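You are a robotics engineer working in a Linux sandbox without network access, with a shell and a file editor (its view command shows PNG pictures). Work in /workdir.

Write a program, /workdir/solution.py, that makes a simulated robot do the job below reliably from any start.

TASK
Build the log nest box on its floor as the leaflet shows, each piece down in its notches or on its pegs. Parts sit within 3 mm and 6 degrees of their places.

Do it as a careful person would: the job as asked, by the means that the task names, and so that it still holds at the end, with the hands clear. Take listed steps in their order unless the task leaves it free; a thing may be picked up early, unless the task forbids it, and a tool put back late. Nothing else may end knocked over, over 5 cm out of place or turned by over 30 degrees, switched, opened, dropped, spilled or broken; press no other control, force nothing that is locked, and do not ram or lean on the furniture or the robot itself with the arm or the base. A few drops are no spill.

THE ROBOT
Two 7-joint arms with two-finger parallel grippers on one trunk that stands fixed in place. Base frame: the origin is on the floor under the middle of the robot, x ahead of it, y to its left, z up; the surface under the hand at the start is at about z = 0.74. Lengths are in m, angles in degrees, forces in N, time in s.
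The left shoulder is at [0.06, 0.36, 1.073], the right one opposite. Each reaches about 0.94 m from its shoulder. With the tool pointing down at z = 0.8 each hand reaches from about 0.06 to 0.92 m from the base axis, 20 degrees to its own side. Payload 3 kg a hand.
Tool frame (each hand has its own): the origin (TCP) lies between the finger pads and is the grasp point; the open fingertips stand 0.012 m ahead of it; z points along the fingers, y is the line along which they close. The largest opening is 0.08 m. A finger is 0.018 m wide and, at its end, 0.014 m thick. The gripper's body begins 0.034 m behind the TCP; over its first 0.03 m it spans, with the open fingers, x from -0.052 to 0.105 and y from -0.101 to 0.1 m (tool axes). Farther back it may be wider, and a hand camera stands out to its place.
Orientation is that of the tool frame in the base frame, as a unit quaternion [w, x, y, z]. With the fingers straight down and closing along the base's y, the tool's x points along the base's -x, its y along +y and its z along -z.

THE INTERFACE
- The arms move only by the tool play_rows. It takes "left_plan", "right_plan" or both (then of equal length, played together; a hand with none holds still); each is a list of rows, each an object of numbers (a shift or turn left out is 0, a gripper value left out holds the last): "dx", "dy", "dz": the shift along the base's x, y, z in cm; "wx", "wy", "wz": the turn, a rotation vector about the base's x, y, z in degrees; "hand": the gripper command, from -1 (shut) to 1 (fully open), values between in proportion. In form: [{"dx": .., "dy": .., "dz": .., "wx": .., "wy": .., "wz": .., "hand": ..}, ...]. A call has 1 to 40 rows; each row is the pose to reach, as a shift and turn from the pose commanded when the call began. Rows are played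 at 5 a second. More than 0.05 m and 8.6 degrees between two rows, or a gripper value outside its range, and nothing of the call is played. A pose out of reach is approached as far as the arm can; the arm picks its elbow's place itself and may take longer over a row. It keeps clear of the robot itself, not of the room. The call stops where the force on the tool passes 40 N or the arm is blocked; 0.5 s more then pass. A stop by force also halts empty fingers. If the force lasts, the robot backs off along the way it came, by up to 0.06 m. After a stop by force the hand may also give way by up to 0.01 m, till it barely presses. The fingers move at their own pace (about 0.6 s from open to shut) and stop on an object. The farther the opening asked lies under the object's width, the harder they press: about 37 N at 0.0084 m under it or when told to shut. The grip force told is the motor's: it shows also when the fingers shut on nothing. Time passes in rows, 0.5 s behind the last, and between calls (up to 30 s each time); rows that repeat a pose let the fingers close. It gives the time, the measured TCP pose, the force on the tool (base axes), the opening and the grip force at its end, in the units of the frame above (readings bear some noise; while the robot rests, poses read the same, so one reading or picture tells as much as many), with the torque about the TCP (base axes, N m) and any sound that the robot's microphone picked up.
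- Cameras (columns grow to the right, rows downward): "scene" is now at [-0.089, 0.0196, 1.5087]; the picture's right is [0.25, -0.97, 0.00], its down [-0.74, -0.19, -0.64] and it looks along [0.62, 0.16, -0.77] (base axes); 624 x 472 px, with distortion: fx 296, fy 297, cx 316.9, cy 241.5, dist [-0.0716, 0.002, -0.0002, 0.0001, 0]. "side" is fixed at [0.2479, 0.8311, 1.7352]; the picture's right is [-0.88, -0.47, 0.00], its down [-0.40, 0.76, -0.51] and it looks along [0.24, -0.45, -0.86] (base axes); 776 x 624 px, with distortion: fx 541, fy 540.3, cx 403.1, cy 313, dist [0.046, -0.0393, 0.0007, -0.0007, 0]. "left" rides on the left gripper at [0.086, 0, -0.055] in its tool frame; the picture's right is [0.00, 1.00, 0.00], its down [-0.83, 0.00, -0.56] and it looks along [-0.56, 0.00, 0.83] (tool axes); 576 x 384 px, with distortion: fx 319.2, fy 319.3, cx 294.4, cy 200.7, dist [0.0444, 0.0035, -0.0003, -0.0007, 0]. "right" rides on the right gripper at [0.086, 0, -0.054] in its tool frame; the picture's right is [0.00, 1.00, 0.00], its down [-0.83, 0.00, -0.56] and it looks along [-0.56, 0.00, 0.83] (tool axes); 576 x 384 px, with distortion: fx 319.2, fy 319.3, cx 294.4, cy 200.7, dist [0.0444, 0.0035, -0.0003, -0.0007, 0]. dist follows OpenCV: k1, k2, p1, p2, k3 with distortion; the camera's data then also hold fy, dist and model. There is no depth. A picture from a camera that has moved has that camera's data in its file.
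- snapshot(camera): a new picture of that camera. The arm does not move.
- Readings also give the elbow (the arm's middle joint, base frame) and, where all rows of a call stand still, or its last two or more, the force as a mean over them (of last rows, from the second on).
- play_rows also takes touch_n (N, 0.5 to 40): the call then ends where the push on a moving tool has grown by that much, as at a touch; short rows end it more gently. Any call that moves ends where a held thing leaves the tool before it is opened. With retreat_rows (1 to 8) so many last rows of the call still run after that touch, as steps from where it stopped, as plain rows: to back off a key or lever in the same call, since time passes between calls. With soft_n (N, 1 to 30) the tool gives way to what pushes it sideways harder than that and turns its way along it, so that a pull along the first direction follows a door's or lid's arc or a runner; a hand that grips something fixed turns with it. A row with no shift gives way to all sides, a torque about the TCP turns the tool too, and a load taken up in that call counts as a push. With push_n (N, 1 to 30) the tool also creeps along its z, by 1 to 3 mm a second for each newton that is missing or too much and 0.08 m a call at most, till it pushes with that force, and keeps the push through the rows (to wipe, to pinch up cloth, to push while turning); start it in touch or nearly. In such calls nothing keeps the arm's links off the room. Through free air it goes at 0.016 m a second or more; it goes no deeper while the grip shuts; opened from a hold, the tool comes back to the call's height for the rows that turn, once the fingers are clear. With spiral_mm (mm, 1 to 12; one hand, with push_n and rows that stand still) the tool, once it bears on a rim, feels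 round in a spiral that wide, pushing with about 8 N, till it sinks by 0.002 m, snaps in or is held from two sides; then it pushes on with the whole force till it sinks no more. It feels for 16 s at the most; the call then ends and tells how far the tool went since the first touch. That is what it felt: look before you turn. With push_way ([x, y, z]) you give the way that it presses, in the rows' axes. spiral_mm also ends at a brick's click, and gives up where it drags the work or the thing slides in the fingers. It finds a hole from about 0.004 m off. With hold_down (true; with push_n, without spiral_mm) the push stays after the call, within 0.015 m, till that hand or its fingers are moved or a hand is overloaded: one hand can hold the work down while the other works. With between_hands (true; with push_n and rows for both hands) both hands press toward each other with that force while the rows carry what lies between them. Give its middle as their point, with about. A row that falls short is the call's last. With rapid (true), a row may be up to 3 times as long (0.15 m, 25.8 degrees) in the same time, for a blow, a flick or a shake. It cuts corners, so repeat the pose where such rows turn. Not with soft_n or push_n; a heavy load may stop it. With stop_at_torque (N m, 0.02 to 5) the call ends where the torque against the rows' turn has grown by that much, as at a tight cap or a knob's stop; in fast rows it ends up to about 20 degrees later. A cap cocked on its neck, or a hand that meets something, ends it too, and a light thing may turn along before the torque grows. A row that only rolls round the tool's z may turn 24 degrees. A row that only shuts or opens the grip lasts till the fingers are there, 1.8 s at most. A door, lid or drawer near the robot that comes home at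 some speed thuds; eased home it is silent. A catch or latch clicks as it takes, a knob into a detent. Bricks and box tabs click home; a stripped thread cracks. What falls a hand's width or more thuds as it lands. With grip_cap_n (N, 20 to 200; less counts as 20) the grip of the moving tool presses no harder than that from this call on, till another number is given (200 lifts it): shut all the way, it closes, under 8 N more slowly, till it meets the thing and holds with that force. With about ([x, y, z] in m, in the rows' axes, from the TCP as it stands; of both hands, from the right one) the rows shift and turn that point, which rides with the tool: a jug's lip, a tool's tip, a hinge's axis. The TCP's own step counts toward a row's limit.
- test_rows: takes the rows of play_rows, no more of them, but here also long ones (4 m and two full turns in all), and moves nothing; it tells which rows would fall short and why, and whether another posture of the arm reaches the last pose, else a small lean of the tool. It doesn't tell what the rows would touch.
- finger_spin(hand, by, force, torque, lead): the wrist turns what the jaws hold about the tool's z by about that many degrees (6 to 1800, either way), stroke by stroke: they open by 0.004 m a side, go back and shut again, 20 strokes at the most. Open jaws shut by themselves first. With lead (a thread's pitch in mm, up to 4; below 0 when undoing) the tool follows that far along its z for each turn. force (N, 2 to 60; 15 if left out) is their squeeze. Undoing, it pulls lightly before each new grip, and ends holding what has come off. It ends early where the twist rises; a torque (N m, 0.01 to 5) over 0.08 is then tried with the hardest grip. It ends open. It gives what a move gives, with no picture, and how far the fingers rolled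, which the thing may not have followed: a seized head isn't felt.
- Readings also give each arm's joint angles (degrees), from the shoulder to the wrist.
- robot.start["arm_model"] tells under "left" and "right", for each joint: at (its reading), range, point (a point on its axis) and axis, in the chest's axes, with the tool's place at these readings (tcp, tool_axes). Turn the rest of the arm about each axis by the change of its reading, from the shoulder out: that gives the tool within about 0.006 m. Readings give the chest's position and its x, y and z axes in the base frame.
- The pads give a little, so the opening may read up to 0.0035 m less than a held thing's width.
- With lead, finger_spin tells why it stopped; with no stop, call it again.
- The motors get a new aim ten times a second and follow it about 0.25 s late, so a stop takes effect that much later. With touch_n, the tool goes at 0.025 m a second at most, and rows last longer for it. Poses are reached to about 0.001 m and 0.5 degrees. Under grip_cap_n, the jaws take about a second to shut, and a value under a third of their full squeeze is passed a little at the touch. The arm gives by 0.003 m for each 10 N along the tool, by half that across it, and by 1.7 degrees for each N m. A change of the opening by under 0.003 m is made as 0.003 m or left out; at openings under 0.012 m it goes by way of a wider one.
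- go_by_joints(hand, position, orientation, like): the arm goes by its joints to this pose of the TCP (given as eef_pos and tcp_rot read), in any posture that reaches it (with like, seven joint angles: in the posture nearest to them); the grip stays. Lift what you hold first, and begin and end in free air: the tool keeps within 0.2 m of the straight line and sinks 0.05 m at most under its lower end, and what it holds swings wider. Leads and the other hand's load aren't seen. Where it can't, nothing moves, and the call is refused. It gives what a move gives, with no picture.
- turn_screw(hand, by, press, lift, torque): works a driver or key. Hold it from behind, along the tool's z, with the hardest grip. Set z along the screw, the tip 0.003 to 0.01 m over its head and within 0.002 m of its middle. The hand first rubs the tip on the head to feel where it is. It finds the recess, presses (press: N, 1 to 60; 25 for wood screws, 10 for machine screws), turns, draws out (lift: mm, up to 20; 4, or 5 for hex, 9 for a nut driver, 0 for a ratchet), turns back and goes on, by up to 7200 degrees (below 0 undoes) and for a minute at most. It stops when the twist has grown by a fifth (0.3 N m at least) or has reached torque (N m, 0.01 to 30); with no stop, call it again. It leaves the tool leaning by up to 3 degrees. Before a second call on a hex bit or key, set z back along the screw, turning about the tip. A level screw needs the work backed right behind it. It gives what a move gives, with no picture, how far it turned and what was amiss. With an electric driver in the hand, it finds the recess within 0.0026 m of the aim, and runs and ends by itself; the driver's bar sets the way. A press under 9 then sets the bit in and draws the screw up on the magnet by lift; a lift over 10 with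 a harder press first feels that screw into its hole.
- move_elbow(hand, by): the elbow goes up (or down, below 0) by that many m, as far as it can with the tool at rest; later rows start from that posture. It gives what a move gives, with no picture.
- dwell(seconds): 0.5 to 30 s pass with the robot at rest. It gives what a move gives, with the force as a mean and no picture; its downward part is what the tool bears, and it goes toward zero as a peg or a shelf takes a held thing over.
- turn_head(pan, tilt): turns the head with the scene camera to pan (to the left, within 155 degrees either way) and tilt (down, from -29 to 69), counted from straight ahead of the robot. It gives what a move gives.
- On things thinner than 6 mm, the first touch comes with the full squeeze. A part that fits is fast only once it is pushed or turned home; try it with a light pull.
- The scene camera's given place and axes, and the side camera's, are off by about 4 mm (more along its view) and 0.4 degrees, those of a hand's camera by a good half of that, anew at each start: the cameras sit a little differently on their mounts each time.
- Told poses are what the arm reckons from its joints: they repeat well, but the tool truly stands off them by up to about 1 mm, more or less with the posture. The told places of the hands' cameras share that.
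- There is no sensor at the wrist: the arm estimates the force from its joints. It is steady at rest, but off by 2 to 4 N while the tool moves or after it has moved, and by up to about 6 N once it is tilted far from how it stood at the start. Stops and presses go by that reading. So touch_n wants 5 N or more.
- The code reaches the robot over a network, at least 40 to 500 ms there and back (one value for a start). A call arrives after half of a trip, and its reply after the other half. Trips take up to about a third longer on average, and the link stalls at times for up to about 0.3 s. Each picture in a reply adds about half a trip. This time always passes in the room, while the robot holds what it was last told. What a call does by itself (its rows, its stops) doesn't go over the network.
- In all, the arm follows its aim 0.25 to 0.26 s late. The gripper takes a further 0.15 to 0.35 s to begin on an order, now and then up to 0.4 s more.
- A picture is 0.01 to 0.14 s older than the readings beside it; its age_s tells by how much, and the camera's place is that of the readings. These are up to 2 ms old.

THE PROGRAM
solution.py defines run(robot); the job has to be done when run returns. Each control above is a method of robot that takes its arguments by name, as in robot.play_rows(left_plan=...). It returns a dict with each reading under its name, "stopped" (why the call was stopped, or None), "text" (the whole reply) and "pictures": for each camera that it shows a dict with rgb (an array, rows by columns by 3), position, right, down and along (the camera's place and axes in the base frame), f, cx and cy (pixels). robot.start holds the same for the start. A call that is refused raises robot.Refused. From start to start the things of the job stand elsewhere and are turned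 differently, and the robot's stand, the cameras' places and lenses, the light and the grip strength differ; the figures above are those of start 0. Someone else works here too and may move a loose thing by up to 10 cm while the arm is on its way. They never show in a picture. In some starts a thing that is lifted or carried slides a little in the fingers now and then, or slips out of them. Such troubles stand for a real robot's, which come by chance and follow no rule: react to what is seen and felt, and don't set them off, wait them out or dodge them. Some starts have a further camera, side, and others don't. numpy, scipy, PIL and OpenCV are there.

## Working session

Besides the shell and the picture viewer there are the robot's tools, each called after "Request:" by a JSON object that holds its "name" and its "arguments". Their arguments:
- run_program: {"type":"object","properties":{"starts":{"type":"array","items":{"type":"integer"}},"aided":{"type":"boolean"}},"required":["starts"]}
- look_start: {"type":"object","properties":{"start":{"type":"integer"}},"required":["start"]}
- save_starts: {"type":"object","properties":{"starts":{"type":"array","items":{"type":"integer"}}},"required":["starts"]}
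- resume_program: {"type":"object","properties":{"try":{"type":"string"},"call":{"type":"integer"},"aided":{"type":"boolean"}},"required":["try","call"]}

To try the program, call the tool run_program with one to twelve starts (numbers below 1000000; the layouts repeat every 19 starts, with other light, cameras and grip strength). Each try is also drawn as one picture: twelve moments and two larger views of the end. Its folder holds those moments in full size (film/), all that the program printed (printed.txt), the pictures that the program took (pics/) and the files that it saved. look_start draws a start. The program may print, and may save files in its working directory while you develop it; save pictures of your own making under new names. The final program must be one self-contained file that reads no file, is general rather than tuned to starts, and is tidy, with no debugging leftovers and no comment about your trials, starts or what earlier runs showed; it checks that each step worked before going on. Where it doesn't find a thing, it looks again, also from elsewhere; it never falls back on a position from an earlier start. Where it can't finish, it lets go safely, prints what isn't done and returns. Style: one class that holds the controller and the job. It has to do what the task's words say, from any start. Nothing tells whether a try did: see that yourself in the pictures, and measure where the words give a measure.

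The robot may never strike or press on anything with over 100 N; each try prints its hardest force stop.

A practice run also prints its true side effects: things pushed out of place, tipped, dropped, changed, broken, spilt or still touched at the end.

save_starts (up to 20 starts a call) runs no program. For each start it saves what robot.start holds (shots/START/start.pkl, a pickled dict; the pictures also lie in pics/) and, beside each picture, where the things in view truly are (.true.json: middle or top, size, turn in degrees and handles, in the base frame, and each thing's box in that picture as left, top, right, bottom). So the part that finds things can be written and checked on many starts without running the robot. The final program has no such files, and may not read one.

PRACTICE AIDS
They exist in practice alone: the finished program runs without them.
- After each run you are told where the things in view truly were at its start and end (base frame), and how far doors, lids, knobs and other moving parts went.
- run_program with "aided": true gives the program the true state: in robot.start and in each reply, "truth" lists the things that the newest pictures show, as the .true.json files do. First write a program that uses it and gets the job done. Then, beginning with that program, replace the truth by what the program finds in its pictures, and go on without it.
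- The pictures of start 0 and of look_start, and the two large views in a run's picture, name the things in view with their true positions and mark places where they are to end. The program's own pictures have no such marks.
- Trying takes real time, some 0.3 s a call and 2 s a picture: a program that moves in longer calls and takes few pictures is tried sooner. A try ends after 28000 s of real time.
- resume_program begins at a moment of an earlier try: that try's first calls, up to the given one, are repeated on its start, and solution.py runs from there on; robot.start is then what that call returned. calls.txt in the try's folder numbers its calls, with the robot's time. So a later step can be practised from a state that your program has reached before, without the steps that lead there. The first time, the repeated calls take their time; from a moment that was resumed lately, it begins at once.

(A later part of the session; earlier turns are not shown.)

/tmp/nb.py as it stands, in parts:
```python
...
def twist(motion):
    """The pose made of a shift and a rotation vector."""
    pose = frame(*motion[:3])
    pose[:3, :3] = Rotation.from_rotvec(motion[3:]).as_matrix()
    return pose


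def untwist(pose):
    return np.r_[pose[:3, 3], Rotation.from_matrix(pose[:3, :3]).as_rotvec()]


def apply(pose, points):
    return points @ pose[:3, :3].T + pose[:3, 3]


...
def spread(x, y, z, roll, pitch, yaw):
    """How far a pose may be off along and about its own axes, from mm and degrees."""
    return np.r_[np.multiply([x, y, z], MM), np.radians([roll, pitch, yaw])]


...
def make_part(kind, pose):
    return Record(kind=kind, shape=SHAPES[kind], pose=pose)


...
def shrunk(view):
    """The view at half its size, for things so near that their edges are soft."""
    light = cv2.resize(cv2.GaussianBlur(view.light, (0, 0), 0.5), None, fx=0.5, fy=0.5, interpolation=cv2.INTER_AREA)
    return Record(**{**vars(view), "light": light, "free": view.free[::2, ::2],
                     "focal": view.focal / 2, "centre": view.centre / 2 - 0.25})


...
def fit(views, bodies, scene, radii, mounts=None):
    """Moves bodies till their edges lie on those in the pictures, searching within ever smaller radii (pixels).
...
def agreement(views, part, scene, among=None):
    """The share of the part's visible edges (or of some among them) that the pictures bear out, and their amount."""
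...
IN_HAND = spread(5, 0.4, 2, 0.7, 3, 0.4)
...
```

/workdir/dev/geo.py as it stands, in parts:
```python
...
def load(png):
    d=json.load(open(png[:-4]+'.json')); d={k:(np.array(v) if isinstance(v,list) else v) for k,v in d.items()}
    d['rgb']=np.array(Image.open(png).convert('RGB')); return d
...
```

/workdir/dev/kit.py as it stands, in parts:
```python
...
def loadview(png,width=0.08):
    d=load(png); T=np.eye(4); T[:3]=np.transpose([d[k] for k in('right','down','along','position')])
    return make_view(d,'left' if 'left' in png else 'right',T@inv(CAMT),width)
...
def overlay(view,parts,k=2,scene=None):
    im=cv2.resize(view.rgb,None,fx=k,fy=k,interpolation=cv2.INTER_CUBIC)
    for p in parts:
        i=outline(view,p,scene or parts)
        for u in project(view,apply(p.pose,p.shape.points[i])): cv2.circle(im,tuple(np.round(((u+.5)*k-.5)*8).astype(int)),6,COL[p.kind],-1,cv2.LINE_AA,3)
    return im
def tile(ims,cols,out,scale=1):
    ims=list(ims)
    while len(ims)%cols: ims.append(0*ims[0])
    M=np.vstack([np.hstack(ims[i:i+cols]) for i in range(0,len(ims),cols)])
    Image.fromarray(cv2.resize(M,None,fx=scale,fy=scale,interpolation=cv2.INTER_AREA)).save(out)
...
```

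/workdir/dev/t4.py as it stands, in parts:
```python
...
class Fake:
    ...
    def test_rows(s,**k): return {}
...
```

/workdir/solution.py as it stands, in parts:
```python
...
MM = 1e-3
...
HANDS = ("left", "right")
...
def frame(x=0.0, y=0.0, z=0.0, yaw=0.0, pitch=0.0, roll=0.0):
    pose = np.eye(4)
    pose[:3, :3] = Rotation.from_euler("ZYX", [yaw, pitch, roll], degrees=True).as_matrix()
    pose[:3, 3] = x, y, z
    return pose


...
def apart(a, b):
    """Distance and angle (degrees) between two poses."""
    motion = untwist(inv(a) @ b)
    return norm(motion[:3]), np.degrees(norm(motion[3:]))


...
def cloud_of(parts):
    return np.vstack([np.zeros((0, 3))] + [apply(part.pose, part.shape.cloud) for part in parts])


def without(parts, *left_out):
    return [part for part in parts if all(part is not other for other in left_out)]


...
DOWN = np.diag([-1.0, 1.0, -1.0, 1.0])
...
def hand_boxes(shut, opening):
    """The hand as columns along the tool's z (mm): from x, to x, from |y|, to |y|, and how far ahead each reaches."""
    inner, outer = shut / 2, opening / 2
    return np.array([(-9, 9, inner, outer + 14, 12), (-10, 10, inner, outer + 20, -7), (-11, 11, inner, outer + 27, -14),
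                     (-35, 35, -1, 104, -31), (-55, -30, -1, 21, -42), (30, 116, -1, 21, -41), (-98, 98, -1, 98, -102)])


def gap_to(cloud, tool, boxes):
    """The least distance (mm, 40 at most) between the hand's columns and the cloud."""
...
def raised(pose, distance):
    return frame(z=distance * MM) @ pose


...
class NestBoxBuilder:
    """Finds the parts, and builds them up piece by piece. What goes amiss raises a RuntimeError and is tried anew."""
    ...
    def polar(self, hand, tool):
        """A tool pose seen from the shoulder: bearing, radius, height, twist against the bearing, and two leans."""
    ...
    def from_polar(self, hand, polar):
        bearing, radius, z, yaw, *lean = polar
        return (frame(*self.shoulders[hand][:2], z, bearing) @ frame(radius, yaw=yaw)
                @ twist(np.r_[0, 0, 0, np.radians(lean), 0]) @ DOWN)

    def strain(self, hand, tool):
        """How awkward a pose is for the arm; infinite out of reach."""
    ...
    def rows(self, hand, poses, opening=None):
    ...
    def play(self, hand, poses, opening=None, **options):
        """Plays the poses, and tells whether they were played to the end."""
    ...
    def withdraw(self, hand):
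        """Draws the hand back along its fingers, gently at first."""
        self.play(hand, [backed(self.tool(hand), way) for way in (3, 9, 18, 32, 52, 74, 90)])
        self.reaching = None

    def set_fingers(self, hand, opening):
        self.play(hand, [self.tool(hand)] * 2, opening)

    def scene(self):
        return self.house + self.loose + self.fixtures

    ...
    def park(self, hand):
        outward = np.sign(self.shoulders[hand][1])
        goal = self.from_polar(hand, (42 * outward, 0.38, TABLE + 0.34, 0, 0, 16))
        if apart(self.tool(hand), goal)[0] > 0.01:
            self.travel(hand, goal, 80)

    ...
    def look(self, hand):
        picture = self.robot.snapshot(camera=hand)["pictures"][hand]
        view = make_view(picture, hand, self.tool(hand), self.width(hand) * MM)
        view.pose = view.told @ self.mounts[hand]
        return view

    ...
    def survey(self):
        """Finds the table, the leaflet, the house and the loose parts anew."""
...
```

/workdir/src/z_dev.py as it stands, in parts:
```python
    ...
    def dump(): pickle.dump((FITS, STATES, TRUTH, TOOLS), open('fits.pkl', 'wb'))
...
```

```bash
cd /workdir; cat > dev/t8.py <<'EOF'
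import sys; sys.path.insert(0,'dev')
from kit import *
from multiprocessing import Pool
C=pickle.load(open('/tmp/inhand.pkl','rb'))
def parts2(views,part):
    lengthwise = abs(part.shape.pieces[:, 0]) > 0.99 * norm(part.shape.pieces, axis=1)
    return np.ravel([agreement(views, part, [], among) for among in (lengthwise, ~lengthwise)])
def work(c):
    if c['kind']=='chimney': return None
    v=loadview(c['png'],c['w']*1e-3); v.pose=c['pose']; v2=shrunk(v); v4=shrunk(v2); part=make_part(c['kind'],c['nominal']); R=[]
    W=spread(4,.4,2.5,.5,3,.4)
    for k,off in enumerate(np.random.default_rng(0).normal(size=(14,6))*W):
        part.pose=c['nominal']@twist(off*(k>0))
        if k: fit([v4],[([part],W)],[],(6,4,3))
        fit([v2],[([part],IN_HAND)],[],(5,3,2,2))
        R.append((part.pose,parts2([v2],part)))
    return R
if __name__=='__main__':
    t=time.time()
    with Pool(2) as p: R=p.map(work,C)
    pickle.dump(R,open('/tmp/inhand_min.pkl','wb')); print(time.time()-t)
EOF
OMP_NUM_THREADS=1 OPENBLAS_NUM_THREADS=1 python3 dev/t8.py
cat > dev/t9.py <<'EOF'
import sys; sys.path.insert(0,'dev')
from kit import *
C=pickle.load(open('/tmp/inhand.pkl','rb')); R=pickle.load(open('/tmp/inhand_min.pkl','rb'))
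K=np.array([1e3,1e3,1e3,57.3,57.3,57.3])
def pick(c,r,lam,W,pw):
    sc=[]
    for pose,(a,na,b,nb) in r:
        s=((a*na+0.5*8)/(na+8)+(b*nb+.5*8)/(nb+8))/2
        sc.append(s-lam*norm(untwist(inv(c['nominal'])@pose)/W)**pw)
    return r[int(np.argmax(sc))]
for lam,pw in((0.03,1),(0.06,1),(.1,1),(0.01,2),(0.02,2),(0.04,2),(9,2)):
    W=spread(3,1,2,1,2.5,1); E=[];N=[]
    for c,r in zip(C,R):
        if r and c['true'] is not None and c['g'][0]>-80:
            pose,_=pick(c,r,lam,W,pw); E.append(apply(inv(pose),c['true'])*1e3); N.append(c['name'])
    E=np.array(E); bad=(abs(E-np.median(E,0))>[2.3,9,2.3]).any(1)
    print(lam,pw,E.std(0).round(2),[(n,e[[0,2]].round(1).tolist()) for n,e in zip(np.array(N)[bad].tolist(),E[bad])])
EOF
python3 dev/t9.py
```

```text
24.580860376358032
0.03 1 [0.9  0.57 0.89] [('2:190', [-0.4, -3.8]), ('3:206', [1.1, -4.4]), ('4:48', [0.6, -6.1]), ('8:199', [1.0, -3.7]), ('8:202', [1.9, -5.6])]
0.06 1 [0.9  0.57 0.83] [('3:206', [1.1, -4.4]), ('4:48', [0.6, -6.1]), ('8:199', [1.0, -3.5]), ('8:202', [2.0, -5.0])]
0.1 1 [0.94 0.56 0.72] [('3:206', [4.1, -4.0]), ('8:199', [1.0, -3.5]), ('8:202', [2.0, -5.0])]
0.01 2 [0.9  0.57 0.87] [('2:190', [-0.4, -3.8]), ('3:206', [1.1, -4.4]), ('4:48', [0.6, -6.1]), ('8:199', [1.0, -3.7]), ('8:202', [2.0, -5.0])]
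0.02 2 [0.92 0.57 0.75] [('3:206', [0.6, -4.4]), ('4:48', [3.2, -3.0]), ('8:199', [1.0, -3.5]), ('8:202', [2.0, -5.0])]
0.04 2 [0.94 0.56 0.71] [('3:206', [4.1, -4.0]), ('8:199', [1.0, -3.5]), ('8:202', [2.0, -5.0])]
9 2 [1.18 0.55 1.06] [('3:206', [4.1, -4.0]), ('3:208', [3.0, -2.1]), ('3:306', [3.8, -1.7]), ('3:308', [5.2, -1.0]), ('4:176', [-1.9, 2.3]), ('4:178', [-1.8, 2.0]), ('5:207', [-1.1, -3.3]), ('5:222', [2.5, -0.4]), ('5:224', [3.2, 0.5]), ('6:131', [2.6, -1.1]), ('7:48', [1.4, -3.8]), ('7:50', [1.0, -3.2]), ('7:113', [-0.2, -3.7]), ('7:220', [-1.3, -5.3]), ('7:222', [-0.6, -5.6]), ('7:291', [2.6, -0.9]), ('7:293', [2.3, 0.7]), ('8:199', [1.0, -3.5]), ('8:202', [2.0, -5.0])]
```

```bash
cd /workdir; cat > dev/t10.py <<'EOF'
import sys; sys.path.insert(0,'dev')
from kit import *
C=pickle.load(open('/tmp/inhand.pkl','rb')); R=pickle.load(open('/tmp/inhand_min.pkl','rb'))
K=np.array([1e3,1e3,1e3,57.3,57.3,57.3]); ims=[]
for c,r in zip(C,R):
    if c['name'] in sys.argv[1:]:
        print(c['name'],c['kind'],c['g'],'true',(apply(inv(c['nominal']),c['true'])*1e3).round(1),c['tilt'])
        sc=[(a+b)/2 for _,(a,na,b,nb) in r]
        for i in np.argsort(sc)[::-1][:7]: print('   ',(untwist(inv(c['nominal'])@r[i][0])*K).round(1),r[i][1].round(2))
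        v=loadview(c['png'],c['w']*1e-3); v.pose=c['pose']
        ims.append(overlay(v,[make_part(c['kind'],r[int(np.argmax(sc))][0])],2))
tile(ims,2,'v/a.png',.75)
EOF
python3 dev/t10.py 2:190 3:206 4:48 8:199
```

```text
2:190 long log [-18.    0.    4.5   0.    0.    0. ] true [-1.1 -0.  -0.3] 0
    [-0.7 -0.   3.5  0.8 -0.3  0.3] [ 0.94 38.    0.47 84.31]
    [-0.7 -0.   3.5 -0.2 -0.3  0.3] [ 0.94 38.    0.47 84.34]
    [-0.7 -0.2  3.4 -0.4 -0.2  0.2] [ 0.94 38.    0.46 86.  ]
    [-0.7 -0.5  3.7 -0.2 -0.4 -0.1] [ 0.91 38.    0.48 83.34]
    [-0.3  0.   0.6 -0.   0.1 -0. ] [ 0.73 39.91  0.54 85.87]
    [-3.1 -0.2  1.4  0.3  1.7  0.1] [ 0.88 40.91  0.27 87.18]
    [-2.8  0.   2.3  0.7  0.8  0.3] [ 0.89 40.    0.27 86.57]
3:206 long log [-18.    0.    4.5   0.    0.    0. ] true [ 2.9  0.2 -0.5] 0
    [ 1.8  0.9  3.9 -1.2  0.3 -0. ] [ 0.97 40.7   0.34 86.01]
    [ 1.2  0.6  6.1 -0.5 -1.8 -0.3] [ 0.98 41.23  0.31 82.92]
    [ 1.1  0.5  7.4 -0.7 -2.6 -0.3] [ 0.95 40.71  0.34 82.56]
    [ 2.3  0.9  3.9 -0.7  0.3 -0. ] [ 0.95 40.63  0.33 86.04]
    [ 1.2  0.8  6.2 -0.7 -1.8 -0.1] [ 0.93 40.55  0.31 82.96]
    [-1.1  0.8  4.7  0.6 -0.4 -0.1] [ 0.92 42.4   0.31 85.16]
    [ 5.   1.   2.  -0.2  1.8  0. ] [ 0.98 37.9   0.22 86.37]
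4:48 long log [-18.    0.    4.5   0.    0.    0. ] true [ 0.5  0.3 -0.5] 1
    [-0.2  0.7  5.7  0.6 -0.6 -0.4] [ 0.94 36.68  0.48 82.45]
    [-0.2  0.7  5.5 -0.7 -0.4 -0.3] [ 0.91 36.68  0.48 81.89]
    [-0.2  0.7  5.7 -0.3 -0.6 -0.3] [ 0.91 36.68  0.48 81.84]
    [-0.2  0.6  5.5 -0.5 -0.5 -0.4] [ 0.9  37.38  0.49 81.89]
    [-0.2  0.5  5.9 -0.7 -0.7 -0.5] [ 0.9  37.39  0.49 81.78]
    [-2.6  0.3  2.7  0.2  1.8 -0.7] [ 0.87 42.48  0.37 85.64]
    [-2.1  0.7  4.9  0.7  0.1 -0.4] [ 0.87 39.35  0.36 83.76]
8:199 long log [15.   0.   4.5  0.   0.   0. ] true [ 0.6  0.2 -0.5] 0
    [-0.5  0.4  3.1 -0.5 -1.   0.1] [ 0.98 56.01  0.42 27.44]
    [-0.4  0.3  3.6 -0.3 -1.5  0. ] [ 0.98 57.94  0.42 27.44]
    [-0.5  0.4  3.  -0.  -0.8  0.1] [ 0.96 57.72  0.42 27.44]
    [-0.5  0.5  3.2  0.6 -1.   0.2] [ 0.96 56.03  0.42 27.44]
    [-0.5  0.4  3.3 -0.3 -1.1  0.1] [ 0.96 56.05  0.42 27.44]
    [-2.3  0.4  3.1  0.2 -0.9  0.1] [ 0.98 55.84  0.2  27.48]
    [-3.9  0.4  3.6  0.3 -1.6  0. ] [ 0.97 53.28  0.2  27.5 ]
```

View /workdir/v/a.png

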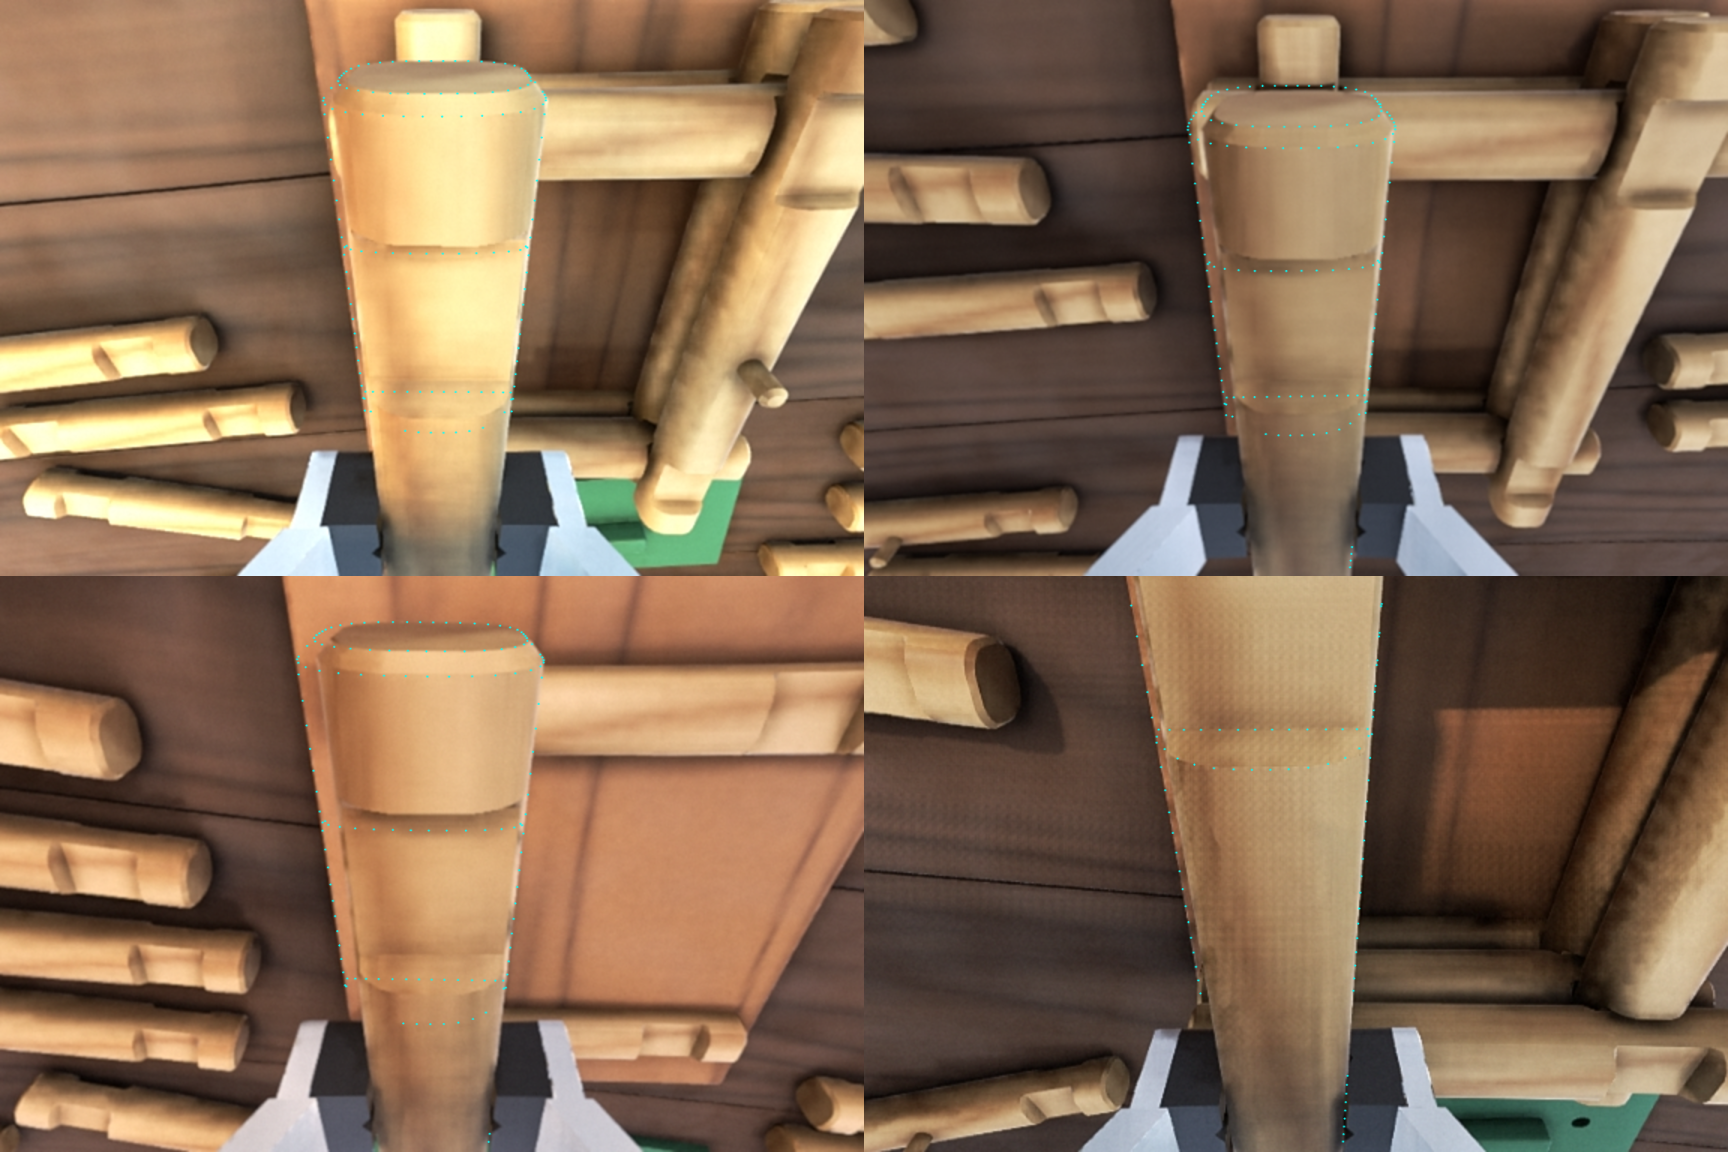

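```bash
cd /workdir; grep -H -E "survey from|PRINT" runs/010_start?/log.txt | sed 's/runs.010_//; s/.log.txt//' | cut -c1-210
```

```text
start1:[40 89s] survey from 0 house 0 {'roof': 2, 'long log': 8, 'short log': 6, 'ridge': 1, 'gable': 2, 'chimney': 1} [0.77 0.83 0.84 0.84]
start1:[112 225s] survey from 82 house 3 {'short log': 5, 'long log': 6, 'roof': 2, 'ridge': 1, 'gable': 2, 'chimney': 1} [0.79 0.82 0.82 0.82]
start1:[133 286s] PRINT Step 5: the long log left the fingers.
start1:[163 332s] survey from 133 house 4 {'long log': 6, 'short log': 4, 'roof': 2, 'ridge': 1, 'gable': 2, 'chimney': 1} [0.78 0.83 0.84 0.85]
start1:[291 609s] survey from 276 house 12 {'long log': 2, 'roof': 2, 'ridge': 1, 'gable': 2, 'chimney': 1} [0.78 0.84 0.87 0.89]
start1:[291 609s] PRINT Step 13: the left hand did not get where it should.
start1:[305 630s] survey from 291 house 12 {'long log': 2, 'roof': 2, 'ridge': 1, 'gable': 2, 'chimney': 1} [0.78 0.84 0.87 0.89]
start1:[305 630s] PRINT Step 13: the left hand did not get where it should.
start1:[319 652s] survey from 305 house 12 {'long log': 2, 'roof': 2, 'ridge': 1, 'gable': 2, 'chimney': 1} [0.78 0.84 0.87 0.89]
start1:[319 652s] PRINT Step 13: the left hand did not get where it should.
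start1:[333 672s] survey from 319 house 12 {'long log': 2, 'roof': 2, 'ridge': 1, 'gable': 2, 'chimney': 1} [0.78 0.84 0.87 0.89]
start1:[333 672s] PRINT Step 13: the left hand did not get where it should.
start2:[40 91s] survey from 0 house 0 {'roof': 2, 'long log': 8, 'ridge': 1, 'short log': 6, 'gable': 2, 'chimney': 1} [0.75 0.78 0.78 0.8 ]
start2:[115 236s] survey from 85 house 3 {'roof': 2, 'long log': 7, 'short log': 5, 'gable': 2, 'chimney': 1} [0.78 0.79 0.8  0.81]
start2:[120 264s] PRINT Step 4: the fingers did not close on the short log.
start2:[153 318s] survey from 122 house 3 {'roof': 2, 'short log': 5, 'long log': 7, 'gable': 2, 'chimney': 1} [0.75 0.79 0.79 0.79]
start2:[243 530s] PRINT Step 9: the long log does not go down.
start3:[40 98s] survey from 0 house 0 {'long log': 8, 'roof': 2, 'short log': 6, 'ridge': 1, 'gable': 2, 'chimney': 1} [0.79 0.82 0.84 0.84]
start3:[59 147s] PRINT Step 2: the fingers did not close on the long log.
start3:[91 203s] survey from 61 house 1 {'roof': 2, 'long log': 7, 'short log': 6, 'ridge': 1, 'gable': 2, 'chimney': 1} [0.8  0.83 0.84 0.84]
start3:[125 294s] PRINT Step 4: the short log left the fingers.
start3:[157 353s] survey from 127 house 3 {'roof': 2, 'short log': 5, 'long log': 6, 'ridge': 1, 'gable': 2, 'chimney': 1} [0.81 0.84 0.85 0.85]
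start4:[40 91s] survey from 0 house 0 {'long log': 8, 'roof': 2, 'short log': 6, 'ridge': 1, 'gable': 2, 'chimney': 1} [0.8  0.83 0.84 0.84]
start5:[40 81s] survey from 0 house 0 {'roof': 2, 'long log': 8, 'short log': 6, 'ridge': 1, 'gable': 2, 'chimney': 1} [0.83 0.85 0.87 0.87]
start6:[40 87s] survey from 0 house 0 {'long log': 8, 'roof': 2, 'short log': 6, 'ridge': 1, 'chimney': 1, 'gable': 2} [0.76 0.79 0.8  0.8 ]
start6:[171 347s] PRINT Step 9: the long log left the fingers.
start6:[203 395s] survey from 173 house 8 {'roof': 2, 'short log': 2, 'ridge': 1, 'long log': 3, 'chimney': 1, 'gable': 2} [0.77 0.83 0.84 0.85]
start6:[207 414s] PRINT Step 9: the fingers met something beside the long log.
start6:[239 460s] survey from 209 house 8 {'short log': 2, 'roof': 2, 'ridge': 1, 'long log': 3, 'chimney': 1, 'gable': 2} [0.78 0.78 0.84 0.85]
start6:[243 485s] PRINT Step 9: the fingers met something beside the long log.
start6:[275 531s] survey from 245 house 8 {'roof': 2, 'short log': 2, 'ridge': 1, 'long log': 3, 'chimney': 1, 'gable': 2} [0.77 0.79 0.81 0.84]
start6:[279 556s] PRINT Step 9: the fingers met something beside the long log.
start7:[40 79s] survey from 0 house 0 {'roof': 2, 'long log': 8, 'short log': 6, 'ridge': 1, 'chimney': 1, 'gable': 2} [0.78 0.79 0.79 0.81]
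start7:[61 123s] PRINT Step 2: the long log left the fingers.
start7:[91 165s] survey from 61 house 1 {'short log': 6, 'long log': 6, 'roof': 2, 'ridge': 1, 'chimney': 1, 'gable': 2} [0.77 0.78 0.8  0.81]
start7:[153 306s] PRINT Step 6: the long log left the fingers.
start7:[169 328s] survey from 155 house 5 {'long log': 3, 'roof': 2, 'short log': 4, 'ridge': 1, 'chimney': 1, 'gable': 2} [0.8  0.81 0.82 0.82]
start7:[169 328s] PRINT Step 6: the left hand did not get where it should.
start7:[199 365s] survey from 169 house 5 {'long log': 5, 'roof': 2, 'short log': 4, 'ridge': 1, 'chimney': 1, 'gable': 2} [0.76 0.82 0.82 0.85]
start7:[441 828s] PRINT Step 19: the roof left the fingers.
start7:[473 869s] survey from 443 house 18 {'roof': 1, 'chimney': 1} [0.9 0.9]
start7:[857 1233s] PRINT Step 19: the roof left the fingers.
start7:[889 1275s] survey from 859 house 18 {'roof': 1, 'chimney': 1} [0.89 0.95]
start7:[1146 1527s] PRINT Step 19: the roof left the fingers.
start7:[1178 1568s] survey from 1148 house 18 {'roof': 1, 'chimney': 1} [0.91 0.97]
start7:[1509 1885s] PRINT Step 19: the roof left the fingers.
start8:[40 87s] survey from 0 house 0 {'roof': 2, 'long log': 8, 'short log': 6, 'ridge': 1, 'gable': 2, 'chimney': 1} [0.8  0.84 0.87 0.87]
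start8:[59 130s] PRINT Step 2: the fingers did not close on the long log.
start8:[91 175s] survey from 61 house 1 {'roof': 2, 'long log': 7, 'short log': 6, 'ridge': 1, 'gable': 2, 'chimney': 1} [0.81 0.86 0.87 0.87]
start8:[206 408s] PRINT Step 9: the long log does not go down.
start8:[237 454s] survey from 207 house 8 {'roof': 2, 'short log': 2, 'long log': 3, 'ridge': 1, 'gable': 2, 'chimney': 1} [0.78 0.86 0.87 0.88]
start8:[241 479s] PRINT Step 9: the fingers met something beside the long log.
start8:[256 505s] survey from 242 house 8 {'roof': 2, 'short log': 2, 'long log': 3, 'ridge': 1, 'gable': 2, 'chimney': 1} [0.78 0.86 0.87 0.88]
start8:[256 505s] PRINT Step 9: the left hand did not get where it should.
start8:[270 526s] survey from 256 house 8 {'roof': 2, 'short log': 2, 'long log': 3, 'ridge': 1, 'gable': 2, 'chimney': 1} [0.78 0.86 0.87 0.88]
start8:[270 526s] PRINT Step 9: the left hand did not get where it should.
```

```bash
cd /workdir; cat > exp/e12.py <<'EOF'


def run(robot):
    import traceback
    job = NestBoxBuilder(robot)
    LOG = open('log.txt', 'w')
    def log(*a): print(*a, file=LOG, flush=True)
    def joints(h): return np.round(job.readings[h + '_joint angles']).astype(int).tolist(), job.readings[h + '_elbow']
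    real = job.travel
    def travel(h, goal, opening=None):
        real(h, goal, opening); log('travel', h, job.polar(h, goal).round(2), *joints(h))
    job.travel = travel
    def truth(h, at):
        o = robot.snapshot(camera=h); th = o['truth']
        th = th['things'] if isinstance(th, dict) and 'things' in th else th
        if isinstance(th, dict): th = sum((v['things'] if isinstance(v, dict) else v for v in th.values()), [])
        t = min(th, key=lambda t: norm(np.array(t['centre'][:2]) - at[:2])); log('truth', {k: v for k, v in t.items() if k != 'box'})
    try:
        job.survey()
        for h in HANDS:
            job.park(h); T = job.tool(h); log('park', h, *joints(h))
            s = np.sign(job.shoulders[h][1])
            o = robot.go_by_joints(hand=h, position=job.readings[h + '_eef_pos'], orientation=job.readings[h + '_tcp_rot'], like=[0, -21, 0, 136, 0, 80, 0]); job.readings = o
            log('gbj', h, *joints(h), o['time'], apart(T, job.tool(h)), o['text'][:200])
        cloud = cloud_of(job.scene())
        def shove(part, local, way, yaw, press, profile):
            best = None
            for h in HANDS:
                for turn in (0, 180):
                    tool = part.pose @ frame(*np.multiply(local, MM), yaw + turn) @ frame(z=12 * MM) @ DOWN
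                    c = job.strain(h, tool)
                    if gap_to(cloud_of(without(job.scene(), part)), tool, hand_boxes(0, 0)) > 2 and (best is None or c < best[0]): best = (c, h, tool)
            if best is None: log('no way'); return
            _, h, tool = best
            job.park(HANDS[h == 'left']); job.travel(h, raised(tool, 70), 0); truth(h, part.pose[:3, 3])
            f0 = np.array(job.readings[h + '_force'])
            job.play(h, [raised(tool, z) for z in (50, 30, 15, 8, 4, 1, -press, -press)])
            log('pressed', (job.readings[h + '_force'] - f0).round(1), (job.tool(h) - tool)[:3, 3].round(4))
            w = part.pose[:3, :3] @ np.multiply(way, MM)
            job.play(h, [frame(*w * k) @ raised(tool, -press + profile * np.sin(np.pi * k)) for k in np.linspace(0, 1, 13)])
            log('dragged', (job.readings[h + '_force'] - f0).round(1), (job.tool(h) - tool)[:3, 3].round(4), w.round(4), job.readings['stopped'])
            job.withdraw(h); truth(h, part.pose[:3, 3]); job.set_fingers(h, 80); job.look(h)
        def room(part, way):
            moved = make_part(part.kind, part.pose @ frame(*np.multiply(way, MM)))
            return cKDTree(cloud_of(without(job.scene(), part))).query(cloud_of([moved]))[0].min()
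        for kind, local, ways, yaw, press, profile in (("long log", (0, 0, 11), [(0, 37, 0), (0, -37, 0)], 0, 2, 2.7), ("short log", (0, 0, 11), [(0, 37, 0), (0, -37, 0)], 90, 2, 2.7),
                ("short log", (0, 0, 11), [(40, 0, 0), (-40, 0, 0)], 90, 2, 0), ("roof", (0, 0, 19.5), [(0, 40, 0), (0, -40, 0), (40, 0, 0), (-40, 0, 0)], 90, 2, 0)):
            part, way = max(((p, w) for p in job.loose if p.kind == kind and not hasattr(p, 'used') for w in ways), key=lambda pw: room(*pw))
            part.used = 1; log('shove', kind, way, 'room', room(part, way))
            back = -np.array(way) / 37 * 9 * (profile > 0)
            shove(part, np.add(local, back), way, yaw, press, profile)
    except Exception: log(traceback.format_exc())
EOF
cat src/[a-y]_*.py exp/e12.py > solution.py
```

```text
(no output)
```

Request:
{"name": "run_program", "arguments": {"starts": [0,3], "aided": true}}

```text
start 0: the program ran to its end; ended at 164 s after 77 calls; force stops 0; side effects: none; picture: runs/012_start0/film.png
truly, at the start (base frame, m): nest box floor middle [0.543, 0.223, 0.755], turned -179.0 degrees; long notched log middle [0.367, 0.389, 0.751], turned -95.0 degrees; long notched log middle [0.431, 0.433, 0.751], turned -92.0 degrees; short notched log middle [0.413, 0.009, 0.751], turned 53.0 degrees; short notched log middle [0.758, -0.043, 0.751], turned -83.0 degrees; long notched log middle [0.482, 0.431, 0.751], turned -84.0 degrees; long notched log middle [0.538, 0.451, 0.751], turned -87.0 degrees; short notched log middle [0.5, 0.0, 0.751], turned 93.0 degrees; short notched log middle [0.562, -0.006, 0.751], turned -94.0 degrees; long notched log middle [0.585, 0.435, 0.751], turned -90.0 degrees; long notched log middle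 [0.636, 0.469, 0.751], turned 81.0 degrees; short notched log middle [0.513, -0.269, 0.751], turned -1.0 degrees; short notched log middle [0.621, 0.003, 0.751], turned -98.0 degrees; long notched log middle [0.685, 0.435, 0.751], turned -90.0 degrees; long notched log middle [0.767, 0.409, 0.751], turned 116.0 degrees; holed gable middle [0.468, -0.116, 0.771], turned -88.0 degrees
truly, at the end (base frame, m): nest box floor middle [0.543, 0.223, 0.755], turned -179.0 degrees; long notched log middle [0.349, 0.39, 0.751], turned -95.0 degrees; long notched log middle [0.431, 0.433, 0.751], turned -92.0 degrees; short notched log middle [0.39, -0.024, 0.751], turned 53.0 degrees; short notched log middle [0.758, -0.043, 0.751], turned -83.0 degrees; long notched log middle [0.482, 0.431, 0.751], turned -84.0 degrees; long notched log middle [0.538, 0.451, 0.751], turned -87.0 degrees; short notched log middle [0.5, 0.0, 0.751], turned 93.0 degrees; short notched log middle [0.562, -0.006, 0.751], turned -94.0 degrees; long notched log middle [0.585, 0.435, 0.751], turned -90.0 degrees; long notched log middle [0.636, 0.469, 0.751], turned 81.0 degrees; short notched log middle [0.425, -0.289, 0.751], turned -1.0 degrees; short notched log middle [0.621, 0.003, 0.751], turned -98.0 degrees; long notched log middle [0.685, 0.435, 0.751], turned -90.0 degrees; long notched log middle [0.767, 0.409, 0.751], turned 116.0 degrees; holed gable middle [0.468, -0.116, 0.771], turned -88.0 degrees

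start 3: the program ran to its end; ended at 148 s after 61 calls; force stops 0; side effects: none; picture: runs/012_start3/film.png
truly, at the start (base frame, m): nest box floor middle [0.585, 0.262, 0.755], turned 175.0 degrees; long notched log middle [0.414, 0.359, 0.751], turned 81.0 degrees; long notched log middle [0.473, 0.512, 0.751], turned -91.0 degrees; short notched log middle [0.421, 0.118, 0.751], turned -88.0 degrees; short notched log middle [0.479, 0.024, 0.751], turned -89.0 degrees; long notched log middle [0.517, 0.469, 0.751], turned -88.0 degrees; long notched log middle [0.584, 0.49, 0.751], turned -95.0 degrees; short notched log middle [0.531, 0.043, 0.751], turned -95.0 degrees; short notched log middle [0.585, 0.073, 0.751], turned -89.0 degrees; long notched log middle [0.639, 0.47, 0.751], turned -89.0 degrees; long notched log middle [0.685, 0.485, 0.751], turned -90.0 degrees; short notched log middle [0.663, 0.039, 0.751], turned -71.0 degrees; short notched log middle [0.798, -0.004, 0.751], turned -96.0 degrees; long notched log middle [0.759, 0.425, 0.751], turned -106.0 degrees; long notched log middle [0.62, 0.638, 0.751], turned 163.0 degrees; holed gable middle [0.451, -0.179, 0.771], turned -158.0 degrees
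truly, at the end (base frame, m): nest box floor middle [0.585, 0.262, 0.755], turned 175.0 degrees; long notched log middle [0.395, 0.362, 0.751], turned 81.0 degrees; long notched log middle [0.473, 0.512, 0.751], turned -91.0 degrees; short notched log middle [0.446, 0.023, 0.751], turned -88.0 degrees; short notched log middle [0.479, 0.024, 0.751], turned -89.0 degrees; long notched log middle [0.517, 0.469, 0.751], turned -88.0 degrees; long notched log middle [0.584, 0.49, 0.751], turned -95.0 degrees; short notched log middle [0.531, 0.043, 0.751], turned -95.0 degrees; short notched log middle [0.585, 0.073, 0.751], turned -89.0 degrees; long notched log middle [0.639, 0.47, 0.751], turned -89.0 degrees; long notched log middle [0.685, 0.485, 0.751], turned -90.0 degrees; short notched log middle [0.663, 0.039, 0.751], turned -71.0 degrees; short notched log middle [0.798, -0.004, 0.751], turned -96.0 degrees; long notched log middle [0.759, 0.425, 0.751], turned -106.0 degrees; long notched log middle [0.62, 0.638, 0.751], turned 163.0 degrees; holed gable middle [0.451, -0.179, 0.771], turned -158.0 degrees
```

```bash
cd /workdir; cut -c1-260 runs/012_start0/log.txt; echo; cut -c1-200 runs/012_start3/log.txt | grep -v "^travel"
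```

```text
travel right [-42.     0.38   1.08   0.    -0.    16.  ] [-19, -21, -21, 136, -6, 80, 6] [0.0111, -0.3741, 1.396]
travel left [42.    0.38  1.08  0.    0.   16.  ] [-16, -22, -24, 136, -7, 80, 7] [0.0071, 0.3791, 1.3949]
travel left [ 0.    0.38  1.08  0.    0.   24.  ] [4, -14, -4, 130, -1, 88, 1] [0.062, 0.365, 1.4]
travel left [-46.     0.4    1.08   0.     0.    20.  ] [26, -14, 18, 130, 4, 84, -4] [0.047, 0.337, 1.3988]
travel left [-34.     0.67   1.08   0.    -0.     8.  ] [24, 28, 14, 77, -6, 84, 4] [0.254, 0.2538, 1.313]
travel left [-12.     0.67   1.08   0.    -0.     8.  ] [8, 28, 5, 77, -2, 84, 1] [0.2761, 0.322, 1.315]
travel left [10.    0.67  1.08  0.   -0.    8.  ] [-7, 27, -4, 78, 2, 83, 0] [0.2761, 0.392, 1.316]
travel left [32.    0.67  1.08  0.    0.    8.  ] [-22, 28, -13, 77, 6, 83, -3] [0.2551, 0.4601, 1.3149]
travel left [42.    0.38  1.08  0.    0.   16.  ] [-24, -21, -17, 136, -5, 80, 5] [0.0159, 0.367, 1.3971]
travel right [-42.     0.38   1.08   0.    -0.    16.  ] [-19, -21, -21, 136, -6, 80, 6] [0.0111, -0.3741, 1.396]
travel right [ 0.    0.38  1.08  0.    0.   24.  ] [2, -14, -2, 130, 0, 88, 0] [0.063, -0.3632, 1.4001]
travel right [46.    0.4   1.08  0.   -0.   20.  ] [24, -14, 21, 130, 4, 84, -4] [0.045, -0.3349, 1.3979]
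travel right [34.    0.67  1.08  0.    0.    8.  ] [22, 28, 16, 77, -7, 84, 4] [0.2561, -0.2561, 1.3131]
travel right [12.    0.67  1.08  0.    0.    8.  ] [7, 28, 7, 78, -3, 83, 2] [0.2758, -0.325, 1.3161]
travel right [-10.     0.67   1.08   0.     0.     8.  ] [-8, 28, -2, 77, 1, 84, 0] [0.277, -0.395, 1.3149]
travel right [-32.     0.67   1.08   0.    -0.     8.  ] [-24, 28, -11, 77, 5, 83, -3] [0.2539, -0.463, 1.3152]
travel right [-42.     0.38   1.08   0.    -0.    16.  ] [-25, -20, -15, 136, -4, 80, 5] [0.0181, -0.3639, 1.397]
travel right [  21.31    0.45    0.89 -101.31    0.      8.  ] [1, 2, 19, 147, 15, 30, 87] [0.151, -0.3311, 1.3851]
travel right [21.31  0.45  0.89 58.69 -0.    8.  ] [-1, 4, 23, 144, -14, 38, -47] [0.1591, -0.3291, 1.383]
travel right [-42.     0.38   1.08   0.    -0.    16.  ] [-37, -20, -4, 136, -1, 80, 1] [0.034, -0.348, 1.3979]
travel left [-15.85   0.5    0.89 -64.15   0.     8.  ] [8, 11, 9, 134, -14, 40, -52] [0.196, 0.327, 1.368]
travel left [-15.85   0.5    0.89  95.85  -0.     8.  ] [16, 9, -2, 137, 15, 34, 82] [0.1879, 0.325, 1.3712]
travel left [42.    0.38  1.08  0.    0.   16.  ] [-9, -23, -30, 135, -9, 81, 9] [-0.0021, 0.3909, 1.392]
park left [-9, -23, -30, 135, -9, 81, 9] [-0.0021, 0.3909, 1.392]
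gbj left [-20, -21, -20, 136, -6, 80, 6] [0.0131, 0.3729, 1.396] 90.8 (np.float64(0.0006164414002968729), np.float64(0.16178390286871389)) time: 90.8
left_eef_pos: [0.3428, 0.6138, 1.0801]
left_tcp_rot: [-0.131, -0.356, 0.924, -0.053]
left_force: [0.5, 0.7, -0.3]
left_moment: [-0.1, 0.06, 0.03]
left_width: 0.08
left_gripper_force: 0.2
le
park right [-37, -20, -4, 136, -1, 80, 1] [0.034, -0.348, 1.3979]
gbj right [-21, -21, -20, 136, -6, 80, 6] [0.014, -0.372, 1.396] 92.1 (np.float64(0.0005000000000000817), np.float64(2.671230589793728e-15)) time: 92.1
left_eef_pos: [0.3427, 0.614, 1.0801]
left_tcp_rot: [-0.13, -0.356, 0.924, -0.054]
left_force: [-0.2, 1.0, -0.4]
left_moment: [0.0, 0.16, 0.02]
left_width: 0.08
left_gripper_force: 0.0
left
shove long log (0, 37, 0) room 0.07143652814246121
travel left [ 4.95  0.32  0.84 79.96  0.   -0.  ] [-13, -7, 9, 171, 5, 16, 77] [0.102, 0.356, 1.397]
truth {'name': 'long notched log', 'centre': [0.367, 0.389, 0.751], 'size': [0.188, 0.022, 0.022], 'yaw': -95.0, 'tilt': 0, 'foot_top_z': [0.74, 0.762]}
pressed [-3.2  0.1  4.9] [ 0.0004  0.0002 -0.0004]
dragged [-0.2  1.4  9.8] [-0.0372  0.0036 -0.0003] [-0.0369  0.0033  0.    ] None
truth {'name': 'long notched log', 'centre': [0.349, 0.39, 0.751], 'size': [0.188, 0.022, 0.022], 'yaw': -95.0, 'tilt': 90, 'foot_top_z': [0.74, 0.762]}
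shove short log (0, -37, 0) room 0.08673448384233971
travel left [42.    0.38  1.08  0.    0.   16.  ] [95, 26, -142, 135, 13, 82, -13] [0.1039, 0.278, 1.386]
travel right [ 1.236e+01  4.600e-01  8.400e-01  7.698e+01 -1.000e-02 -0.000e+00] [9, 11, 3, 144, -2, 24, -75] [0.2001, -0.333, 1.3671]
truth {'name': 'short notched log', 'centre': [0.513, -0.269, 0.751], 'size': [0.152, 0.022, 0.022], 'yaw': -1.0, 'tilt': 0, 'foot_top_z': [0.74, 0.762]}
pressed [-3.6 -0.2 10.9] [ 0.0005 -0.0008  0.0009]
dragged [ 0.5 -0.3 15.9] [ 0.0014 -0.0379  0.0006] [-0.0004 -0.037  -0.    ] None
truth {'name': 'short notched log', 'centre': [0.425, -0.289, 0.751], 'size': [0.152, 0.022, 0.022], 'yaw': -1.0, 'tilt': 90, 'foot_top_z': [0.74, 0.762]}
shove short log (-40, 0, 0) room 0.04309062162513538
travel right [-42.     0.38   1.08   0.    -0.    16.  ] [-26, -20, -15, 136, -4, 80, 4] [0.0191, -0.3641, 1.397]
travel left [-44.9    0.5    0.84   7.91  -0.    -0.  ] [94, 23, -46, 136, 31, 31, -14] [0.108, 0.1811, 1.3419]
truth {'name': 'short notched log', 'centre': [0.413, 0.009, 0.751], 'size': [0.152, 0.022, 0.022], 'yaw': 53.0, 'tilt': 0, 'foot_top_z': [0.74, 0.762]}
pressed [-2.5  1.6  6.9] [ 0.0001 -0.0001  0.0001]
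dragged [ 2.5 -0.1  9.9] [-0.0222 -0.0333  0.0001] [-0.0241 -0.032   0.    ] None
truth {'name': 'short notched log', 'centre': [0.39, -0.024, 0.751], 'size': [0.152, 0.022, 0.022], 'yaw': 53.0, 'tilt': 0, 'foot_top_z': [0.74, 0.762]}
shove roof (40, 0, 0) room 0.07529401998371367
travel left [ 3.634e+01  5.600e-01  8.400e-01 -3.480e+00 -1.000e-02 -2.000e-02] [21, 41, -58, 122, 51, 46, -37] [0.31, 0.3391, 1.2811]
truth {'name': 'long notched log', 'centre': [0.538, 0.451, 0.751], 'size': [0.188, 0.022, 0.022], 'yaw': -87.0, 'tilt': 0, 'foot_top_z': [0.74, 0.762]}
pressed [-1.8 -0.5  5.6] [ 0.0003 -0.0002  0.0002]
dragged [ 0.9  1.  11.1] [-0.0215  0.0346  0.0002] [-0.0217  0.0336 -0.    ] None
truth {'name': 'long notched log', 'centre': [0.538, 0.451, 0.751], 'size': [0.188, 0.022, 0.022], 'yaw': -87.0, 'tilt': 0, 'foot_top_z': [0.74, 0.762]}

park left [-15, -22, -25, 136, -8, 80, 8] [0.0029, 0.3801, 1.394]
gbj left [-20, -21, -20, 136, -6, 80, 6] [0.0111, 0.3713, 1.3961] 105.8 (np.float64(0.00031622776601679023), np.float64(3.874671062501534e-15)) time: 105.8
left_eef_pos: [0.3417, 0.614, 1.0798]
left_tcp_rot: [-0.127, -0.356, 0.925, -0.049]
left_force: [-1.4, -0.7, -0.4]
left_moment: [0.01, -0.27, 0.21]
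left_width: 0.08
left_gripper_force: 0.0
park right [-32, -20, -10, 136, -3, 80, 2] [0.0269, -0.356, 1.3982]
gbj right [-20, -21, -20, 136, -6, 80, 6] [0.0131, -0.373, 1.3958] 107.2 (np.float64(0.00037416573867748705), np.float64(3.206551312582612e-15)) time: 107.2
left_eef_pos: [0.342, 0.6137, 1.0799]
left_tcp_rot: [-0.128, -0.356, 0.925, -0.048]
left_force: [-0.6, -1.3, -0.3]
left_moment: [0.06, 0.14, -0.06]
left_width: 0.08
left_gripper_force: 0.0
shove long log (0, 37, 0) room 0.05806382600171062
truth {'name': 'long notched log', 'centre': [0.414, 0.359, 0.751], 'size': [0.188, 0.022, 0.022], 'yaw': 81.0, 'tilt': 0, 'foot_top_z': [0.74, 0.762]}
pressed [-0.2 -1.1  5.1] [0.0002 0.0004 0.0001]
dragged [-2.7  0.5 12.9] [-0.0367  0.0058  0.0001] [-0.0366  0.0057  0.    ] None
truth {'name': 'long notched log', 'centre': [0.395, 0.362, 0.751], 'size': [0.188, 0.022, 0.022], 'yaw': 81.0, 'tilt': 90, 'foot_top_z': [0.74, 0.762]}
shove short log (0, 37, 0) room 0.07036355981819721
truth {'name': 'short notched log', 'centre': [0.421, 0.118, 0.751], 'size': [0.152, 0.022, 0.022], 'yaw': -88.0, 'tilt': 0, 'foot_top_z': [0.74, 0.762]}
pressed [-0.2 -1.1  0. ] [ 0.0003 -0.0001 -0.0019]
dragged [ 0.5 -0.1  1.6] [-0.0372 -0.0013 -0.0021] [-0.037 -0.001 -0.   ] None
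truth {'name': 'short notched log', 'centre': [0.446, 0.023, 0.751], 'size': [0.152, 0.022, 0.022], 'yaw': -88.0, 'tilt': 0, 'foot_top_z': [0.74, 0.762]}
shove short log (-40, 0, 0) room 0.029286390784205123
Traceback (most recent call last):
  File "solution.py", line 1116, in run
    shove(part, np.add(local, back), way, yaw, press, profile)
    ~~~~~^^^^^^^^^^^^^^^^^^^^^^^^^^^^^^^^^^^^^^^^^^^^^^^^^^^^^
  File "solution.py", line 1100, in shove
    job.park(HANDS[h == 'left']); job.travel(h, raised(tool, 70), 0); truth(h, part.pose[:3, 3])
                                  ~~~~~~~~~~^^^^^^^^^^^^^^^^^^^^^^^^
  File "solution.py", line 1076, in travel
    real(h, goal, opening); log('travel', h, job.polar(h, goal).round(2), *joints(h))
    ~~~~^^^^^^^^^^^^^^^^^^
  File "solution.py", line 720, in travel
    self.move(hand, goal)
    ~~~~~~~~~^^^^^^^^^^^^
  File "solution.py", line 674, in move
    raise RuntimeError(f"the {hand} hand did not get where it should")
RuntimeError: the left hand did not get where it should
```

```bash
cd /workdir; sed -n 48,60p runs/012_start0/calls.txt | cut -c1-120; cat > exp/e13.py <<'EOF'


def run(robot):
    import traceback, pickle
    LOG = open('log.txt', 'w')
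    def log(*a): print(*a, file=LOG, flush=True)
    robot.start.setdefault('arm_model', pickle.load(open('/workdir/shots/0/start.pkl', 'rb'))['arm_model']) if 'arm_model' not in robot.start else 0
    job = NestBoxBuilder(robot)
    def joints(h): return np.round(job.readings[h + '_joint angles']).astype(int).tolist(), job.readings[h + '_elbow'], job.readings['time']
    log(joints('left'), joints('right'))
    for h in HANDS:
        job.park(h); log(h, joints(h))
        try:
            job.readings = robot.go_by_joints(hand=h, position=job.readings[h + '_eef_pos'], orientation=job.readings[h + '_tcp_rot'], like=[-20, -21, -20, 136, -6, 80, 6])
        except Exception as e: log('refused', e)
        log(h, joints(h))
    A0 = frame(0, 4 * MM, 28 * MM) @ frame(yaw=20) @ np.array([[-1, 0, 0, 0], [0, 0, -1, 0], [0, -1, 0, 0], [0, 0, 0, 1.]])
    B0 = frame(55 * MM, 0, 18 * MM, pitch=45) @ DOWN
    log(np.linalg.det(A0), A0.round(2), B0.round(2))
    for flip in (0, 1):
      A, B = (A0, B0) if not flip else (np.diag([1, -1, 1, 1.]) @ A0 @ np.diag([1, -1, 1, 1.]), B0)
      for ha, hb in (HANDS, HANDS[::-1]):
        for lean in (0, 25, 50):
            down = A[:3, 2] + B[:3, 2]; down /= norm(down); side = B[:3, 2] - A[:3, 2]; side *= (1 if ha == 'left' else -1) / norm(side)
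            G = np.eye(4); G[:3, :3] = [np.cross(side, -down), side, -down]
            G = frame(0.52, 0, 0.98, pitch=-lean) @ G
            res = []
            for h, T in ((ha, G @ A), (hb, G @ B)):
                a, b = job.polar(h, job.tool(h)), job.polar(h, T)
                poses = [job.from_polar(h, a + (b - a) * k) for k in np.linspace(0, 1, 16)[1:]]
                o = robot.test_rows(**job.rows(h, poses)); res.append(job.rows(h, poses))
                log(flip, ha, lean, h, b.round(1), 'strain %.1f' % job.strain(h, T), o['text'][:200].replace('\n', ' '))
            o = robot.test_rows(**res[0], **res[1]); log('     both', o['text'][:300].replace('\n', ' '))
EOF
cat src/[a-y]_*.py exp/e13.py > solution.py
```

```text
48 106.4 s play_rows
49 106.5 s snapshot
50 108.5 s play_rows
51 108.6 s snapshot
52 111.4 s play_rows
53 116.1 s play_rows
54 116.2 s snapshot
55 118.8 s play_rows
56 122.2 s play_rows
57 124.5 s play_rows
58 124.6 s snapshot
59 126.7 s play_rows
60 126.9 s snapshot
```

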